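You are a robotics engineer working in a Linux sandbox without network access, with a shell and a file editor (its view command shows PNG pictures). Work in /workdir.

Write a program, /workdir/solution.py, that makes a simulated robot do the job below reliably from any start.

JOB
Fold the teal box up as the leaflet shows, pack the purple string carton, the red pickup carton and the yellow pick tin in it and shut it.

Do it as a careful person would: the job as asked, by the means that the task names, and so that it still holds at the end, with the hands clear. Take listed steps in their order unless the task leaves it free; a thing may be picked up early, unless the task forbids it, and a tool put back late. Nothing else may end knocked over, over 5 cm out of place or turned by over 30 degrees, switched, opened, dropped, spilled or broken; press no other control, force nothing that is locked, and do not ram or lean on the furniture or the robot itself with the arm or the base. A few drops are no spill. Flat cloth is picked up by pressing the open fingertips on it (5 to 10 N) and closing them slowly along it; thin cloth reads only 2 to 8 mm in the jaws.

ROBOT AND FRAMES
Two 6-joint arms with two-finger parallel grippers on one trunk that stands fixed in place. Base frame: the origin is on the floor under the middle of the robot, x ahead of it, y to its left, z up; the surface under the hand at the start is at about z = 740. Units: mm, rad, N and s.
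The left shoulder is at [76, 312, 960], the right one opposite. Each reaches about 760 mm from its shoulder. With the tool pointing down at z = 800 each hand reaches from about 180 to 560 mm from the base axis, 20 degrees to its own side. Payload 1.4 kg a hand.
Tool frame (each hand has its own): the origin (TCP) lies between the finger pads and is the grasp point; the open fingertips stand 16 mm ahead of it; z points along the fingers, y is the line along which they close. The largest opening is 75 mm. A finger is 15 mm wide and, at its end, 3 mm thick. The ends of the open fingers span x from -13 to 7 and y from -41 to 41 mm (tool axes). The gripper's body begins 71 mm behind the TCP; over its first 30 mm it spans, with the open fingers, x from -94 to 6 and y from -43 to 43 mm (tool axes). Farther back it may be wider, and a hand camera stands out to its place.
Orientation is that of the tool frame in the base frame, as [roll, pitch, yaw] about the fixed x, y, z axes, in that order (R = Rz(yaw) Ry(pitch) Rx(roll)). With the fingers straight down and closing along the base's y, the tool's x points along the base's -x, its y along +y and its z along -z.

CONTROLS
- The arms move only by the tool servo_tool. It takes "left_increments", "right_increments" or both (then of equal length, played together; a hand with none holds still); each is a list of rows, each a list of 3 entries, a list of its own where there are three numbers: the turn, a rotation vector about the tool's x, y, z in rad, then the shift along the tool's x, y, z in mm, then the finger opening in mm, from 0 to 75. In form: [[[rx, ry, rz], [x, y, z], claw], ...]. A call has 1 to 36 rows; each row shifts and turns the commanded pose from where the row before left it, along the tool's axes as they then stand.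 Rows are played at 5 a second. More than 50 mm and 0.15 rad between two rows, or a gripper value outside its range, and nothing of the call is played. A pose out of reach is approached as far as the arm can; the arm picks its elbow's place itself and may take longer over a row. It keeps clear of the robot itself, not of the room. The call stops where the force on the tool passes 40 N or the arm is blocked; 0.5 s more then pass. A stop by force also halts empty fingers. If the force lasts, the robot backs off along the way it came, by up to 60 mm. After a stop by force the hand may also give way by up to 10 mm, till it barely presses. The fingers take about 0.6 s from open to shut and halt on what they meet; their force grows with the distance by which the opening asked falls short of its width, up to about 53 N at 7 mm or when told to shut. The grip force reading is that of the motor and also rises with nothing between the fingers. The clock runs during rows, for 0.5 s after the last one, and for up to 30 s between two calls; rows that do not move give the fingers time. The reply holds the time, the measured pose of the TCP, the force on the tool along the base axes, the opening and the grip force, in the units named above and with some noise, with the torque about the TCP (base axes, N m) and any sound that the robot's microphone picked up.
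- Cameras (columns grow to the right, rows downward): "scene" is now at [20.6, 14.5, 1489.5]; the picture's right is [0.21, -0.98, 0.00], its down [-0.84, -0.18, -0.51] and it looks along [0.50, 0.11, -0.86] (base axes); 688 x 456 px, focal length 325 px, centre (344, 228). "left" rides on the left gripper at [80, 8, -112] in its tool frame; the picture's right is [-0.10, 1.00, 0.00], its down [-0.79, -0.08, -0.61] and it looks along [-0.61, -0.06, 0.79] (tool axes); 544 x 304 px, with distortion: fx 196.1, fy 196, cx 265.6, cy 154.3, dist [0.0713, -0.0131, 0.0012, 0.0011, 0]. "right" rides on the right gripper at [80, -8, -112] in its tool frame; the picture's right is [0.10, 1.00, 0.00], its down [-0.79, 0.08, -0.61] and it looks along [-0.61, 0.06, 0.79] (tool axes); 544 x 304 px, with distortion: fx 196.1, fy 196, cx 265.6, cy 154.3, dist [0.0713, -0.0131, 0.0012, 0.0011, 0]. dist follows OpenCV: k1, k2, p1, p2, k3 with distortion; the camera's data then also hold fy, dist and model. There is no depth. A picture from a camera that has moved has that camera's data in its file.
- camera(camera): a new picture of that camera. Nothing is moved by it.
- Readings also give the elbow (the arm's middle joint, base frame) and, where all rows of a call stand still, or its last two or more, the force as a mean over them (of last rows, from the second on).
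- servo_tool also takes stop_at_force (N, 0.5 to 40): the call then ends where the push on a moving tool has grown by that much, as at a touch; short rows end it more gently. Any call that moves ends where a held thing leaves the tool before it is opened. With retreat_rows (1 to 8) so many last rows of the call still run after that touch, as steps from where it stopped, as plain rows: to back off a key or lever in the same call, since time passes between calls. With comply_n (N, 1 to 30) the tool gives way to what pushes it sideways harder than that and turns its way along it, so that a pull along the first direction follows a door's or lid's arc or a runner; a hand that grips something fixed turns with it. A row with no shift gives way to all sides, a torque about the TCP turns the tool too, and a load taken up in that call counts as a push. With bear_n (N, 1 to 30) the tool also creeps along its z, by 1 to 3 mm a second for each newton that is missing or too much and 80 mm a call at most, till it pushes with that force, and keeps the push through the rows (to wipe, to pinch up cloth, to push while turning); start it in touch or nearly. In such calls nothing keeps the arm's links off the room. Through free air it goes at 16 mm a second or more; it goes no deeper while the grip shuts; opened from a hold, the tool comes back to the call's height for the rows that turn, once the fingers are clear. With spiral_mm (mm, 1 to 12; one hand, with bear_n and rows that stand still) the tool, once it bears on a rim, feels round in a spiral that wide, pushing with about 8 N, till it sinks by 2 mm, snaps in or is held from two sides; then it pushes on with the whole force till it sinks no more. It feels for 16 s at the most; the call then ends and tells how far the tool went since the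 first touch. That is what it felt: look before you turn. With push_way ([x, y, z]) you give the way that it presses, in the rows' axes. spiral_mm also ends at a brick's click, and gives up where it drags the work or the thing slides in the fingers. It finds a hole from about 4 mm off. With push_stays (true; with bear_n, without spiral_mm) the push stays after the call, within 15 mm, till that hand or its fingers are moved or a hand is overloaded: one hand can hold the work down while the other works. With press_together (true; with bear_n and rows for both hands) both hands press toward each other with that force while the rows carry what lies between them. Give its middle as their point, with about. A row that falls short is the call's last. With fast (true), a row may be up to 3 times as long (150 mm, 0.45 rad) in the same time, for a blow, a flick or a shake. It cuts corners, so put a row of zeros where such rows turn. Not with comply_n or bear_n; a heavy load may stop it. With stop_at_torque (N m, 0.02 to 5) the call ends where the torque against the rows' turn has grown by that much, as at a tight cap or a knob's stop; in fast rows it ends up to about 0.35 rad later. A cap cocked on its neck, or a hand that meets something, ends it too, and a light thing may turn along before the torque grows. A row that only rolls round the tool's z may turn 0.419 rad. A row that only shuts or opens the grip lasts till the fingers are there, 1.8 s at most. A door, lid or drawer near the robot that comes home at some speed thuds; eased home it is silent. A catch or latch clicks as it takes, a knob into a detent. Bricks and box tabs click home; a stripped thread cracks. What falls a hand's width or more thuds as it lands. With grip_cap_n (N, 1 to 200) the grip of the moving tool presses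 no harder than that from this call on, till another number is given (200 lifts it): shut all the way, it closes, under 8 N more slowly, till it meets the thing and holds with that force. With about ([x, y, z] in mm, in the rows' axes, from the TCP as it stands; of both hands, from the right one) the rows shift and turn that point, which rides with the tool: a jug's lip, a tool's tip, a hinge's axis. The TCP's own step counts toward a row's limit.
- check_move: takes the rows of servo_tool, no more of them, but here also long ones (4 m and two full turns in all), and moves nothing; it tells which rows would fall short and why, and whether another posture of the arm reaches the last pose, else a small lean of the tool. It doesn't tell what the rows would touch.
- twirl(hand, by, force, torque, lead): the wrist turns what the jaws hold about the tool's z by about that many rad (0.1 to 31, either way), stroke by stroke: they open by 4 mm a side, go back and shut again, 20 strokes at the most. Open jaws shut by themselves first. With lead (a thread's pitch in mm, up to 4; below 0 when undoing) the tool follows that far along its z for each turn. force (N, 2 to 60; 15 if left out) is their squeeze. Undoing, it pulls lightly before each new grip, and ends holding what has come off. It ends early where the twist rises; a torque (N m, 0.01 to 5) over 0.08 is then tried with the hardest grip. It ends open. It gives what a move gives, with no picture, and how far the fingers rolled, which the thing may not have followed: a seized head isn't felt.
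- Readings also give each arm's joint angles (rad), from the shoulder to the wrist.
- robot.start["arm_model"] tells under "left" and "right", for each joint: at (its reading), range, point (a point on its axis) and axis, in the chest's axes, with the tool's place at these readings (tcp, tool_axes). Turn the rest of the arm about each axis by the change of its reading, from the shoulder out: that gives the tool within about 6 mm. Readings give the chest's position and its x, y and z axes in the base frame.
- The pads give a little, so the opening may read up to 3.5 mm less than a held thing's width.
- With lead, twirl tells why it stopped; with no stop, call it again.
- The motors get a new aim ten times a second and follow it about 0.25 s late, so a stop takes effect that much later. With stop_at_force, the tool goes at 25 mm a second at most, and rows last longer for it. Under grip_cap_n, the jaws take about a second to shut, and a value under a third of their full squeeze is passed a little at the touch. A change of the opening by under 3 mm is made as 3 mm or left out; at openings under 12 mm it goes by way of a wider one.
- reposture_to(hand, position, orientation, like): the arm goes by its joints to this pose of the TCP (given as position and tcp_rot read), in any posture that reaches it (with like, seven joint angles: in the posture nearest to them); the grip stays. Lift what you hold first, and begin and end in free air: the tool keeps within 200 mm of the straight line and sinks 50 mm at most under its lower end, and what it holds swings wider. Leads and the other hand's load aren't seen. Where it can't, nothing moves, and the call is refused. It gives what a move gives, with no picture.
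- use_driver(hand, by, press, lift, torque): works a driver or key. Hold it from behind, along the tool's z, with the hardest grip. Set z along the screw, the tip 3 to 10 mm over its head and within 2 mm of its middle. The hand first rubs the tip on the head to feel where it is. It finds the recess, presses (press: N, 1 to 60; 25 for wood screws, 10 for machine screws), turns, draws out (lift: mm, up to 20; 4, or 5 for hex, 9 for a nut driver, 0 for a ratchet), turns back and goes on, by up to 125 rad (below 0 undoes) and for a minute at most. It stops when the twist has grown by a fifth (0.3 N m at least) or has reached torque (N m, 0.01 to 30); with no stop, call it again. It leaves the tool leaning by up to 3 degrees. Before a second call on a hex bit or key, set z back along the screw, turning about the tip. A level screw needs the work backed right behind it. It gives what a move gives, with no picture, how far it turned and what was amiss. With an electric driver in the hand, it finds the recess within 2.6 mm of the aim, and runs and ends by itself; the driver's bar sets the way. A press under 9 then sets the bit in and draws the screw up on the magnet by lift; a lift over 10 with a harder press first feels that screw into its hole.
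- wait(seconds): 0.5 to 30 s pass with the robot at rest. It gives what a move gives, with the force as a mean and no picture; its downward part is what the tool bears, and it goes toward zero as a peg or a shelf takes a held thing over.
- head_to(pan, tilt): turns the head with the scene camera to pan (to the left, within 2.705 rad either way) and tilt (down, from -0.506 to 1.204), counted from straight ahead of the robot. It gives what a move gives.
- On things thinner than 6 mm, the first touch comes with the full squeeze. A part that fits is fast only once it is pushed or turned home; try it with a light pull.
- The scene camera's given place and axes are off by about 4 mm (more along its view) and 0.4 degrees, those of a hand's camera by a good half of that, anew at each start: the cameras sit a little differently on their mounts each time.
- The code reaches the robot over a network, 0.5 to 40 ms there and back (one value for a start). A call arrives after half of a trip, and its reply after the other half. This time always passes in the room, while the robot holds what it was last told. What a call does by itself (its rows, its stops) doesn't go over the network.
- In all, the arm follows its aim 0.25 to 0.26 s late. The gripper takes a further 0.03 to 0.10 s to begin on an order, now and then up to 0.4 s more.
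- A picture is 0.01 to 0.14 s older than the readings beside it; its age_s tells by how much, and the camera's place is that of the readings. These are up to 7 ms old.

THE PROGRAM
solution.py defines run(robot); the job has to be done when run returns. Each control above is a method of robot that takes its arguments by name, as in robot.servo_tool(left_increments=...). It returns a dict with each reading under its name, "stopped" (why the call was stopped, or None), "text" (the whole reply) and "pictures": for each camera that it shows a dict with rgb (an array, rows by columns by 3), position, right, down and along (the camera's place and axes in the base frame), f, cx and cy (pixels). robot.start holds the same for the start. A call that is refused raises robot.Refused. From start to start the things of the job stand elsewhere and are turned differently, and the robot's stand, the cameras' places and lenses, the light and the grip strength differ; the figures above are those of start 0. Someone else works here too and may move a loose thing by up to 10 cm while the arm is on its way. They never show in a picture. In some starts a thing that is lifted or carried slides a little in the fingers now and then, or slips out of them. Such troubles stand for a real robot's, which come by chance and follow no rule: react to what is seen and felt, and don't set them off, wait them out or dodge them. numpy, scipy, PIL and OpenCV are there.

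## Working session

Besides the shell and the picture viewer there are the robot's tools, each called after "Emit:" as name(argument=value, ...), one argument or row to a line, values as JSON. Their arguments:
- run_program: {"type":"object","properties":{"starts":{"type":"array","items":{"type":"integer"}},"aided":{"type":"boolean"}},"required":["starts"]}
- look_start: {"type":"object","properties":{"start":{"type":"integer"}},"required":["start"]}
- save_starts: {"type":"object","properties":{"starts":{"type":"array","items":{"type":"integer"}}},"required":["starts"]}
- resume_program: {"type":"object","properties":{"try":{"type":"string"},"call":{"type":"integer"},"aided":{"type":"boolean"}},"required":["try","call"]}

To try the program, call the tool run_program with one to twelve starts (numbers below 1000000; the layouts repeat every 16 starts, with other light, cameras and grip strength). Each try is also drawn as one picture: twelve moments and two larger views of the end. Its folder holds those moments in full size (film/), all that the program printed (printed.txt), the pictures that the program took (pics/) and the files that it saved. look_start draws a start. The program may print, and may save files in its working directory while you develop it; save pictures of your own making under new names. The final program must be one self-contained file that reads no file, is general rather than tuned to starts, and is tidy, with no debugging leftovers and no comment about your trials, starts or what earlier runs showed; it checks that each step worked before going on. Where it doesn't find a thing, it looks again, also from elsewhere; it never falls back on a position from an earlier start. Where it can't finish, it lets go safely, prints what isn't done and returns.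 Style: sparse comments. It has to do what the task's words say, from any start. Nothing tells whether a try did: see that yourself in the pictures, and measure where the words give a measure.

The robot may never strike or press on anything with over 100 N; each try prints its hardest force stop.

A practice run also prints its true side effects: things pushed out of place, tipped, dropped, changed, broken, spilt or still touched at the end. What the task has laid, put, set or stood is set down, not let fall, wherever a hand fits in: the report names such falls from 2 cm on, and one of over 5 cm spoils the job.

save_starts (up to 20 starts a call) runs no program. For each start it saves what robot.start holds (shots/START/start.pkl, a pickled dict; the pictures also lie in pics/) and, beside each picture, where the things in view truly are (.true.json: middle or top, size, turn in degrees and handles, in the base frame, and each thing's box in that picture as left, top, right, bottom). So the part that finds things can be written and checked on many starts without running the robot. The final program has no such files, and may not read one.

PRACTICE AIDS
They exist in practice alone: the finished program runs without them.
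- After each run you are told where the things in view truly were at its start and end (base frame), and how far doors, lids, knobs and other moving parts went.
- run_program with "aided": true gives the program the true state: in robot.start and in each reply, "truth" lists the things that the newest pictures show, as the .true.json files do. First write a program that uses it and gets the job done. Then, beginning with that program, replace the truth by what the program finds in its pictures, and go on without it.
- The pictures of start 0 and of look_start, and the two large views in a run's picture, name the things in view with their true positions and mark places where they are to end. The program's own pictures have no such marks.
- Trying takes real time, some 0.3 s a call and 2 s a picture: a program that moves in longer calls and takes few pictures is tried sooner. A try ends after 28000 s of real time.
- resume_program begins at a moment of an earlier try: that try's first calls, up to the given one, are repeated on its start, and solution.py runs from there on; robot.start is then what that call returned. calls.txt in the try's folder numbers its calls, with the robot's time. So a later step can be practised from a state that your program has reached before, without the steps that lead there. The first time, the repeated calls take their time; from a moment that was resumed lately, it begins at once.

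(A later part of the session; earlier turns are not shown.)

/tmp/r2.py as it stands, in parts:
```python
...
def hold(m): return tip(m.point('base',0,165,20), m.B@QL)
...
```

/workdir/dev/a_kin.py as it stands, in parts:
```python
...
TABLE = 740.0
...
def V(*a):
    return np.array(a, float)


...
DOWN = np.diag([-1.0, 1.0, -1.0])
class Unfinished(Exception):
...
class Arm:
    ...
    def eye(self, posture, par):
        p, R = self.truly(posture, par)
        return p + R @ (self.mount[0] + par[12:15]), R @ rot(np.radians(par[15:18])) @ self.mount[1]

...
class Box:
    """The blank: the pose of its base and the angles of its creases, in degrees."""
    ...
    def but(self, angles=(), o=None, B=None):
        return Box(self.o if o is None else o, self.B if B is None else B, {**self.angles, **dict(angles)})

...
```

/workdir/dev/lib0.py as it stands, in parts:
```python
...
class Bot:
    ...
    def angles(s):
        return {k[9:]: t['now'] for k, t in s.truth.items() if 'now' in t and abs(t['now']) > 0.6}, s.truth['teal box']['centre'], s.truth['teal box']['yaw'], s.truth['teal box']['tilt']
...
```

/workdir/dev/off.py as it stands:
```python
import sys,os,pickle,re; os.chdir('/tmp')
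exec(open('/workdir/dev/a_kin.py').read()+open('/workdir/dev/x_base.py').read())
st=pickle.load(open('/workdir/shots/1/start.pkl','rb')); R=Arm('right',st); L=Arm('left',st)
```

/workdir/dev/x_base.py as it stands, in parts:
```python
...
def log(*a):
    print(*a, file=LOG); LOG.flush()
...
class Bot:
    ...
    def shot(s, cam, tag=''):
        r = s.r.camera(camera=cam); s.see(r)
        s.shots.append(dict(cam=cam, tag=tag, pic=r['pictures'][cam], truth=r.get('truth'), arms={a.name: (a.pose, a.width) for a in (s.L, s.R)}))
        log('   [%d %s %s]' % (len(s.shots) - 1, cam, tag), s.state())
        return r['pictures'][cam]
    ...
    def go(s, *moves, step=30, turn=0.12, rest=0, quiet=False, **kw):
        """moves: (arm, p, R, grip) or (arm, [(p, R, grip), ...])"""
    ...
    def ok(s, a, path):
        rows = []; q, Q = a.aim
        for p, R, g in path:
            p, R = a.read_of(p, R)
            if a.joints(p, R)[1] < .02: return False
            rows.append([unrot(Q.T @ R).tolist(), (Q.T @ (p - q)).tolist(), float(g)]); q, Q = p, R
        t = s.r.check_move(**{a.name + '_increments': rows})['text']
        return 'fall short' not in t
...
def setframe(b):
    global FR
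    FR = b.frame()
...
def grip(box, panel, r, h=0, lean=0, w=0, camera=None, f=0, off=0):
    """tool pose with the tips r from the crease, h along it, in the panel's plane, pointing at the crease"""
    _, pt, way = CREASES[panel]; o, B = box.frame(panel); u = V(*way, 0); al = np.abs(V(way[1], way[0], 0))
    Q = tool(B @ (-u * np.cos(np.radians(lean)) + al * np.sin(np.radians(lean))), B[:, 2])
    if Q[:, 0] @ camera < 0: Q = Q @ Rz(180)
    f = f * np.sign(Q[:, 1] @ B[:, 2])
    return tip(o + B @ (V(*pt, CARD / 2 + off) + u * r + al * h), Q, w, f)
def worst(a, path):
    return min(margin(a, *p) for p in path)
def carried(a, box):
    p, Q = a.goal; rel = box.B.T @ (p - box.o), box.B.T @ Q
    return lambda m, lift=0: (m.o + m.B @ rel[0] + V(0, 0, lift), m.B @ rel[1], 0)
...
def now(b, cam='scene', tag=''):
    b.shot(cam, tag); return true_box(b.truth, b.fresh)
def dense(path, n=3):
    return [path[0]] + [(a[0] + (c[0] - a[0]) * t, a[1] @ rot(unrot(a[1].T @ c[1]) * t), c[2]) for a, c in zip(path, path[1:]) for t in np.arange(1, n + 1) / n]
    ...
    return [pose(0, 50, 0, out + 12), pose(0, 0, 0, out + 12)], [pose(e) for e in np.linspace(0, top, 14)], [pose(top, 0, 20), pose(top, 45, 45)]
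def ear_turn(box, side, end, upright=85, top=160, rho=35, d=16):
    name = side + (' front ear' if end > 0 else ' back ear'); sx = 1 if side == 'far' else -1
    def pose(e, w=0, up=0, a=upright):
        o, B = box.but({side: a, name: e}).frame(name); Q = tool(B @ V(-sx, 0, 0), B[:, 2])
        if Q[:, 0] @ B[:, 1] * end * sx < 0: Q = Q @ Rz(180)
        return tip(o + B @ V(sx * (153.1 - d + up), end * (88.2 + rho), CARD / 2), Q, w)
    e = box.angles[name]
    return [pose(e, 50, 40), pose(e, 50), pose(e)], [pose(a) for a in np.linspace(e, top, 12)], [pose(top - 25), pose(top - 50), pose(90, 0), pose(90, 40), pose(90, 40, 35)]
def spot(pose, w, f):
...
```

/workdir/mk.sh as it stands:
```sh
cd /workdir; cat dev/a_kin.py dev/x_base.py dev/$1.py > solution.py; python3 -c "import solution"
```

```bash
cd /workdir
grep servo runs/040_start1/calls.txt | tail -1; cat > dev/e16.py <<'E'
RESUME = '040_start1'
def main(b, robot):
    setframe(b); L, R = b.L, b.R; cam = V(0, -1, 0)
    def slide(x, y, dz=-8):
        box = now(b); hold = carried(L, box); m = box.but(o=V(x, y, TABLE), B=np.eye(3))
        b.go((L, [hold(box, 8), hold(m, 8), hold(m, dz)]), rest=1, step=12, quiet=True)
    slide(388, -225, 0); side, lean = 'far', 15
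    m = now(b); setframe(b)
    def pose(a, w=0, dz=0, r=14):
        p, Q, w = grip(m.but({side: a}), side, r, -20, lean, w, cam); return p + V(0, 0, dz), Q, w
    b.go((R, [pose(80, 50, r=110), pose(80, 50)]), quiet=True); b.go((R, [pose(80, 0)]), rest=3, quiet=True)
    b.go((R, [pose(a, 0, -6) for a in np.linspace(80, 150, 12)]), rest=2); now(b, 'right', 'top'); robot.wait(seconds=8)
    b.go((R, [pose(a) for a in np.linspace(145, 90, 6)] + [pose(90, 50), pose(90, 50, r=120)]), quiet=True); m = now(b, 'right', 'released')
    p, Q = L.goal; b.go((L, p - V(0, 0, 14), Q, 0), rest=1, quiet=True)
    for side, end in (('near', 1), ('far', 1), ('far', -1), ('near', -1)):
        box = now(b); name = side + (' front ear' if end > 0 else ' back ear'); box.angles[name] = -12
        P = ear_turn(box, side, end, upright=87, top=150, rho=40); via = [(V(350, box.o[1] - 30, 880), DOWN, 50)]
        mg = worst(R, dense([(*R.goal, 75)] + via + P[0] + P[1] + P[2])); ok = b.ok(R, via + P[0] + P[1] + P[2]); log(name, mg, ok)
        if not (mg > .02 and ok): raise Unfinished('no way')
        b.go((R, via + P[0][:2]), rest=1, step=45, turn=.145, quiet=True)
        b.go((R, P[0][2:]), rest=3)
        b.go((R, P[1]), rest=12, turn=.145); b.shot('right', 'over')
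        b.go((R, P[2]), rest=0, turn=.145, quiet=True); b.shot('right', 'left')
    b.go((R, V(330, -330, 930), DOWN, 0), quiet=True); b.shot('scene')
E
sh mk.sh e16
```

```text
141 334.1 s servo_tool
```

Emit:
resume_program(
  try="040_start1",
  call=141,
  aided=true,
)

```text
start 1: the program ran to its end; ended at 342 s after 5 calls; force stops 0; side effects: order box inner is still touched; order box left side is still touched; picture: runs/041_start1/film.png
truly, at the start (base frame, mm): teal box middle [424.0, -125.0, 741.0], turned -177.0 degrees; purple string carton middle [483.0, 184.0, 750.0], turned -95.0 degrees; teal box inside top [424.0, -127.0, 743.0], turned -177.0 degrees; red pickup carton middle [396.0, 186.0, 753.0], turned -102.0 degrees; yellow pick tin middle [656.0, 148.0, 749.0], turned -2.0 degrees; teal box right side middle [296.0, -132.0, 741.0], turned to -0.0 degrees (shut 90.0, open 0.0); teal box right front ear middle [290.0, -14.0, 741.0], turned to -0.0 degrees (shut 90.0, open 0.0); teal box right back ear middle [302.0, -249.0, 741.0], turned to 0.0 degrees (shut 90.0, open 0.0); teal box front wall middle [418.0, -7.0, 741.0], turned to -0.0 degrees (shut 90.0, open 0.0); teal box wall top middle [416.0, 23.0, 741.0], turned to -0.0 degrees (shut 90.0, open 0.0); teal box inner wall middle [415.0, 52.0, 741.0], turned to -0.0 degrees (shut 90.0, open 0.0); teal box back wall middle [430.0, -243.0, 741.0], turned to -0.0 degrees (shut 90.0, open 0.0); caddy middle [500.0, 440.0, 756.0], turned -90.0 degrees; teal box right lid wing middle [318.0, -366.0, 741.0], turned to 0.0 degrees (shut 90.0, open 0.0); teal box left side middle [552.0, -118.0, 741.0], turned to 0.0 degrees (shut 90.0, open 0.0); teal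 box left front ear middle [546.0, -1.0, 741.0], turned to -0.0 degrees (shut 90.0, open 0.0)
truly, at the end (base frame, mm): teal box middle [381.0, -224.0, 742.0], turned 179.0 degrees; purple string carton middle [483.0, 184.0, 750.0], turned -95.0 degrees; teal box inside top [381.0, -225.0, 743.0], turned 179.0 degrees; red pickup carton middle [396.0, 186.0, 753.0], turned -102.0 degrees; yellow pick tin middle [656.0, 148.0, 749.0], turned -2.0 degrees; teal box inner wall middle [383.0, -54.0, 766.0], turned to 32.7 degrees (shut 90.0, open 0.0); teal box left side middle [487.0, -225.0, 768.0], turned to 79.9 degrees (shut 90.0, open 0.0); teal box wall top middle [383.0, -76.0, 746.0], turned to 8.7 degrees (shut 90.0, open 0.0); teal box front wall middle [383.0, -106.0, 743.0], turned to 4.3 degrees (shut 90.0, open 0.0); teal box left back ear middle [491.0, -342.0, 767.0], turned to -10.4 degrees (shut 90.0, open 0.0); teal box left front ear middle [494.0, -108.0, 767.0], turned to -10.4 degrees (shut 90.0, open 0.0); teal box right front ear middle [274.0, -106.0, 768.0], turned to -13.1 degrees (shut 90.0, open 0.0); teal box back wall middle [380.0, -342.0, 742.0], turned to -0.0 degrees (shut 90.0, open 0.0); teal box left lid wing middle [496.0, -460.0, 742.0], turned to 1.2 degrees (shut 90.0, open 0.0); teal box right side middle [279.0, -222.0, 768.0], turned to 87.9 degrees (shut 90.0, open 0.0); teal box lid middle [378.0, -455.0, 742.0], turned to -0.0 degrees (shut 90.0, open 0.0)
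truly, parts that move: teal box right side turns from 90 (shut) to 0 (open) degrees: -0 at the start, -0 to 147.4 on the way, 87.9 at the end; teal box right front ear turns from 90 (shut) to 0 (open) degrees: -0 at the start, -27.5 to -0 on the way, -13.1 at the end; teal box right back ear turns from 90 (shut) to 0 (open) degrees: 0 at the start, -27.8 to 0 on the way, -13.4 at the end; teal box front wall turns from 90 (shut) to 0 (open) degrees: -0 at the start, -0 to 4.6 on the way, 4.3 at the end; teal box wall top turns from 90 (shut) to 0 (open) degrees: -0 at the start, -0 to 10.5 on the way, 8.7 at the end; teal box inner wall turns from 90 (shut) to 0 (open) degrees: -0 at the start, -0 to 34.1 on the way, 32.7 at the end; teal box back wall turns from 90 (shut) to 0 (open) degrees: -0 at the start, -0 to 0.5 on the way, -0 at the end; teal box right lid wing turns from 90 (shut) to 0 (open) degrees: 0 at the start, 0 to 0.2 on the way, 0.1 at the end
```

```bash
cd /workdir; r=$(ls runs | tail -1); cat runs/$r/log.txt | grep -v scene | cut -c1-170; tail -1 runs/$r/log.txt; grep servo runs/$r/calls.txt | tail -1
```

```text
!! unreachable right [ 451.2 -249.5  758.7] -0.021294648006621397 [ 0.2  0.9  2.7 -1.6  1.6 -1.4]
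UNFINISHED 
UNFINISHED 
146 342.1 s servo_tool
```

```bash
cd /workdir; sed -i "s/slide(388, -225, 0); side/slide(415, -215, 0); side/; s/p, Q = L.goal; b.go((L, p - V(0, 0, 14), Q, 0), rest=1, quiet=True)/slide(390, -225, -14)/" dev/e16.py; sh mk.sh e16
```

```text
(no output)
```

Emit:
resume_program(
  try="040_start1",
  call=141,
  aided=true,
)

```text
start 1: the program ran to its end; ended at 378 s after 21 calls; force stops 0; side effects: order box inner is still touched; picture: runs/042_start1/film.png
truly, at the start (base frame, mm): teal box middle [424.0, -125.0, 741.0], turned -177.0 degrees; purple string carton middle [483.0, 184.0, 750.0], turned -95.0 degrees; teal box inside top [424.0, -127.0, 743.0], turned -177.0 degrees; red pickup carton middle [396.0, 186.0, 753.0], turned -102.0 degrees; yellow pick tin middle [656.0, 148.0, 749.0], turned -2.0 degrees; teal box right side middle [296.0, -132.0, 741.0], turned to -0.0 degrees (shut 90.0, open 0.0); teal box right front ear middle [290.0, -14.0, 741.0], turned to -0.0 degrees (shut 90.0, open 0.0); teal box right back ear middle [302.0, -249.0, 741.0], turned to 0.0 degrees (shut 90.0, open 0.0); teal box front wall middle [418.0, -7.0, 741.0], turned to -0.0 degrees (shut 90.0, open 0.0); teal box wall top middle [416.0, 23.0, 741.0], turned to -0.0 degrees (shut 90.0, open 0.0); teal box inner wall middle [415.0, 52.0, 741.0], turned to -0.0 degrees (shut 90.0, open 0.0); teal box back wall middle [430.0, -243.0, 741.0], turned to -0.0 degrees (shut 90.0, open 0.0); caddy middle [500.0, 440.0, 756.0], turned -90.0 degrees; teal box right lid wing middle [318.0, -366.0, 741.0], turned to 0.0 degrees (shut 90.0, open 0.0); teal box left side middle [552.0, -118.0, 741.0], turned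 to 0.0 degrees (shut 90.0, open 0.0); teal box left front ear middle [546.0, -1.0, 741.0], turned to -0.0 degrees (shut 90.0, open 0.0)
truly, at the end (base frame, mm): teal box middle [395.0, -229.0, 741.0], turned -180.0 degrees; purple string carton middle [483.0, 184.0, 750.0], turned -95.0 degrees; teal box inside top [395.0, -231.0, 743.0], turned -180.0 degrees; red pickup carton middle [396.0, 186.0, 753.0], turned -102.0 degrees; yellow pick tin middle [656.0, 148.0, 749.0], turned -2.0 degrees; teal box inner wall middle [394.0, -59.0, 761.0], turned to 34.6 degrees (shut 90.0, open 0.0); teal box wall top middle [394.0, -81.0, 742.0], turned to 9.3 degrees (shut 90.0, open 0.0); teal box right front ear middle [320.0, -138.0, 770.0], turned to 83.0 degrees (shut 90.0, open 0.0); teal box front wall middle [394.0, -111.0, 742.0], turned to 0.2 degrees (shut 90.0, open 0.0); teal box right side middle [292.0, -230.0, 768.0], turned to 86.9 degrees (shut 90.0, open 0.0); teal box left front ear middle [504.0, -112.0, 768.0], turned to -16.7 degrees (shut 90.0, open 0.0); teal box left side middle [497.0, -228.0, 768.0], turned to 89.1 degrees (shut 90.0, open 0.0); teal box right back ear middle [286.0, -347.0, 768.0], turned to -13.3 degrees (shut 90.0, open 0.0); teal box back wall middle [396.0, -347.0, 742.0], turned to 0.0 degrees (shut 90.0, open 0.0); teal box left back ear middle [506.0, -345.0, 768.0], turned to -17.0 degrees (shut 90.0, open 0.0); teal box lid middle [396.0, -460.0, 742.0], turned to -0.0 degrees (shut 90.0, open 0.0)
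truly, parts that move: teal box right side turns from 90 (shut) to 0 (open) degrees: -0 at the start, -0 to 88 on the way, 86.9 at the end; teal box right front ear turns from 90 (shut) to 0 (open) degrees: -0 at the start, -13.2 to 149.4 on the way, 83 at the end; teal box right back ear turns from 90 (shut) to 0 (open) degrees: 0 at the start, -13.4 to 0 on the way, -13.3 at the end; teal box front wall turns from 90 (shut) to 0 (open) degrees: -0 at the start, -0 to 4.9 on the way, 0.2 at the end; teal box wall top turns from 90 (shut) to 0 (open) degrees: -0 at the start, -0 to 9.3 on the way, 9.3 at the end; teal box inner wall turns from 90 (shut) to 0 (open) degrees: -0 at the start, -0 to 35.1 on the way, 34.6 at the end; teal box back wall turns from 90 (shut) to 0 (open) degrees: -0 at the start, -0.8 to 0.1 on the way, 0 at the end; teal box right lid wing turns from 90 (shut) to 0 (open) degrees: 0 at the start, 0 to 0.1 on the way, 0.1 at the end
```

```bash
cd /workdir; r=$(ls runs | tail -1); cat runs/$r/log.txt | grep -v scene | cut -c1-170; tail -1 runs/$r/log.txt; grep servo runs/$r/calls.txt | tail -1
```

```text
345 right tip [ 93.6 -20.7   7.3] err [ 4.1 -0.6  4.7] rot [ 0.7 -0.1 -0.8] F [ 1.1 -0.1  6. ] w 2.8  
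   [2 right top] fw=4.3 iw=32.7 lbe=-22.7 lfe=-22.7 llw=1.2 ls=147.5 rbe=-13.3 rfe=-13.1 rs=87.9 wt=8.7 box [409.0, -214.0, 742.0] 179.0 tilt 0
   [3 right released] fw=4.6 iw=32.4 lbe=-17.0 lfe=-16.8 llw=1.1 ls=89.2 rbe=-13.3 rfe=-13.1 rs=87.9 wt=8.7 box [407.0, -213.0, 741.0] 179.0 tilt 0
near front ear 0.3732011204477135 True
367 right tip [-109.9  126.7   34.2] err [ 1.8 -0.7 -2.5] rot [ 0.1 -0.1 -0.1] F [-0.2  0.4  0.1] w 1.9  
375 right tip [-82.5  54.6  35.9] err [ 0.8  1.3 -2.2] rot [-0.3 -0.3  0.5] F [ 1.1  2.  -2.4] w 1.9  
   [6 right over] bw=-0.8 iw=34.8 lbe=-17.0 lfe=-16.7 llw=1.1? ls=89.1 rbe=-13.3 rfe=149.4 rs=86.7 wt=9.3 box [395.0, -229.0, 742.0] -180.0 tilt 0
   [7 right left] iw=34.6 lbe=-17.0 lfe=-16.7 llw=1.1? ls=89.1 rbe=-13.3 rfe=83.0 rs=86.9 wt=9.3 box [395.0, -229.0, 741.0] -180.0 tilt 0
far front ear -0.055115945937803 False
UNFINISHED no way
UNFINISHED no way
160 377.9 s servo_tool
```

```bash
cd /workdir; cat > /tmp/t.py <<'E'
exec(open('/workdir/dev/off.py').read())
for y in (-190,-220,-250):
  for xc in (340,355,370,385,400):
    box=Box(V(xc,y,TABLE),np.eye(3)).but({'far':88,'near':88,'far front ear':-15,'near front ear':-15,'far back ear':-15,'near back ear':-15})
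    out=[]
    for side, end in (('near', 1), ('far', 1), ('far', -1), ('near', -1)):
        P = ear_turn(box, side, end, upright=87, top=150, rho=40)
        out.append(round(float(worst(R,P[0]+P[1]+P[2])),2))
    print(xc,y,out)
E
python3 /tmp/t.py
```

```text
340 -190 [-0.06, -0.23, 0.29, -0.06]
355 -190 [0.09, -0.22, 0.29, 0.09]
370 -190 [0.24, -0.2, 0.29, 0.24]
385 -190 [0.39, -0.19, 0.28, 0.39]
400 -190 [0.54, -0.18, 0.28, 0.48]
340 -220 [-0.06, -0.17, 0.22, -0.06]
355 -220 [0.09, -0.16, 0.22, 0.09]
370 -220 [0.24, -0.14, 0.22, 0.24]
385 -220 [0.39, -0.13, 0.22, 0.39]
400 -220 [0.54, -0.12, 0.22, 0.52]
340 -250 [-0.06, -0.1, 0.14, -0.06]
355 -250 [0.09, -0.09, 0.14, 0.09]
370 -250 [0.24, -0.08, 0.15, 0.24]
385 -250 [0.39, -0.07, 0.15, 0.39]
400 -250 [0.54, -0.06, 0.15, 0.54]
```

```bash
cd /workdir; python3 - <<'E'
s=open('dev/x_base.py').read()
s=s.replace("""    e = box.angles[name]
    return [pose(e, 50, 40), pose(e, 50), pose(e)], [pose(a) for a in np.linspace(e, top, 12)]""","""    e = max(box.angles[name], start); d = pose(box.angles[name])[0] - pose(e)[0]
    return [(p + d, Q, w) for p, Q, w in (pose(e, 55, 40), pose(e, 55))] + [pose(e)], [pose(a) for a in np.linspace(e, top, 12)]""").replace("rho=35, d=16):\n    name","rho=35, depth=16, start=12):\n    name").replace("153.1 - d + up","153.1 - depth + up")
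open('dev/x_base.py','w').write(s)
s=open('dev/e16.py').read()
a=s.index("    slide(415"); c=s.index("    for side, end")
s=s[:a]+s[c:]
s=s.replace("('near', 1), ('far', 1)","('far', 1)").replace("040_start1","042_start1").replace("= -12","= -16")
open('dev/e16.py','w').write(s)
E
python3 /tmp/t.py | tail -7; sh mk.sh e16
```

```text
385 -220 [0.51, 0.28, 0.4, 0.51]
400 -220 [0.65, 0.18, 0.34, 0.6]
340 -250 [0.14, 0.37, 0.53, 0.14]
355 -250 [0.26, 0.38, 0.49, 0.26]
370 -250 [0.38, 0.39, 0.45, 0.38]
385 -250 [0.51, 0.33, 0.4, 0.51]
400 -250 [0.65, 0.25, 0.34, 0.65]
```

Emit:
resume_program(
  try="042_start1",
  call=160,
  aided=true,
)

```text
start 1: the program ran to its end; ended at 378 s after 2 calls; force stops 0; side effects: order box inner is still touched; picture: runs/043_start1/film.png
truly, at the start (base frame, mm): teal box middle [424.0, -125.0, 741.0], turned -177.0 degrees; purple string carton middle [483.0, 184.0, 750.0], turned -95.0 degrees; teal box inside top [424.0, -127.0, 743.0], turned -177.0 degrees; red pickup carton middle [396.0, 186.0, 753.0], turned -102.0 degrees; yellow pick tin middle [656.0, 148.0, 749.0], turned -2.0 degrees; teal box right side middle [296.0, -132.0, 741.0], turned to -0.0 degrees (shut 90.0, open 0.0); teal box right front ear middle [290.0, -14.0, 741.0], turned to -0.0 degrees (shut 90.0, open 0.0); teal box right back ear middle [302.0, -249.0, 741.0], turned to 0.0 degrees (shut 90.0, open 0.0); teal box front wall middle [418.0, -7.0, 741.0], turned to -0.0 degrees (shut 90.0, open 0.0); teal box wall top middle [416.0, 23.0, 741.0], turned to -0.0 degrees (shut 90.0, open 0.0); teal box inner wall middle [415.0, 52.0, 741.0], turned to -0.0 degrees (shut 90.0, open 0.0); teal box back wall middle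 [430.0, -243.0, 741.0], turned to -0.0 degrees (shut 90.0, open 0.0); caddy middle [500.0, 440.0, 756.0], turned -90.0 degrees; teal box right lid wing middle [318.0, -366.0, 741.0], turned to 0.0 degrees (shut 90.0, open 0.0); teal box left side middle [552.0, -118.0, 741.0], turned to 0.0 degrees (shut 90.0, open 0.0); teal box left front ear middle [546.0, -1.0, 741.0], turned to -0.0 degrees (shut 90.0, open 0.0)
truly, at the end (base frame, mm): teal box middle [395.0, -229.0, 741.0], turned -180.0 degrees; purple string carton middle [483.0, 184.0, 750.0], turned -95.0 degrees; teal box inside top [395.0, -231.0, 743.0], turned -180.0 degrees; red pickup carton middle [396.0, 186.0, 753.0], turned -102.0 degrees; yellow pick tin middle [656.0, 148.0, 749.0], turned -2.0 degrees; teal box inner wall middle [394.0, -59.0, 761.0], turned to 34.6 degrees (shut 90.0, open 0.0); teal box wall top middle [394.0, -81.0, 742.0], turned to 9.3 degrees (shut 90.0, open 0.0); teal box right front ear middle [320.0, -138.0, 770.0], turned to 83.0 degrees (shut 90.0, open 0.0); teal box front wall middle [394.0, -111.0, 742.0], turned to 0.2 degrees (shut 90.0, open 0.0); teal box right side middle [292.0, -230.0, 768.0], turned to 86.9 degrees (shut 90.0, open 0.0); teal box left front ear middle [504.0, -112.0, 768.0], turned to -16.7 degrees (shut 90.0, open 0.0); teal box left side middle [497.0, -228.0, 768.0], turned to 89.1 degrees (shut 90.0, open 0.0); teal box right back ear middle [286.0, -347.0, 768.0], turned to -13.3 degrees (shut 90.0, open 0.0); teal box back wall middle [396.0, -347.0, 742.0], turned to 0.0 degrees (shut 90.0, open 0.0); teal box left back ear middle [506.0, -345.0, 768.0], turned to -17.0 degrees (shut 90.0, open 0.0); teal box lid middle [396.0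, -460.0, 742.0], turned to -0.0 degrees (shut 90.0, open 0.0)
truly, parts that move: teal box right side turns from 90 (shut) to 0 (open) degrees: -0 at the start, -0 to 88 on the way, 86.9 at the end; teal box right front ear turns from 90 (shut) to 0 (open) degrees: -0 at the start, -13.2 to 149.4 on the way, 83 at the end; teal box right back ear turns from 90 (shut) to 0 (open) degrees: 0 at the start, -13.4 to 0 on the way, -13.3 at the end; teal box front wall turns from 90 (shut) to 0 (open) degrees: -0 at the start, -0 to 4.9 on the way, 0.2 at the end; teal box wall top turns from 90 (shut) to 0 (open) degrees: -0 at the start, -0 to 9.3 on the way, 9.3 at the end; teal box inner wall turns from 90 (shut) to 0 (open) degrees: -0 at the start, -0 to 35.1 on the way, 34.6 at the end; teal box back wall turns from 90 (shut) to 0 (open) degrees: -0 at the start, -0.8 to 0.1 on the way, 0 at the end; teal box right lid wing turns from 90 (shut) to 0 (open) degrees: 0 at the start, 0 to 0.1 on the way, 0.1 at the end
```

```bash
cd /workdir; r=$(ls runs | tail -1); cat runs/$r/log.txt | grep -v scene | cut -c1-170; tail -1 runs/$r/log.txt; grep servo runs/$r/calls.txt | tail -1
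```

```text
far front ear 0.24384212749970535 False
UNFINISHED no way
UNFINISHED no way
160 377.9 s servo_tool
```

```bash
cd /workdir; ls; ls dev; cat mk.sh
```

```text
dev
log.txt
mk.sh
pics
runs
shots
solution.py
start0
a_kin.py
cal0.py
cal1.py
e1.py
e10.py
e11.py
e12.py
e13.py
e14.py
e15.py
e16.py
e2.py
e3.py
e4.py
e5.py
e6.py
e7.py
e8.py
e9.py
geo.py
kp.py
lib0.py
off.py
sheet.py
vis0.py
x_base.py
cd /workdir; cat dev/a_kin.py dev/x_base.py dev/$1.py > solution.py; python3 -c "import solution"
```

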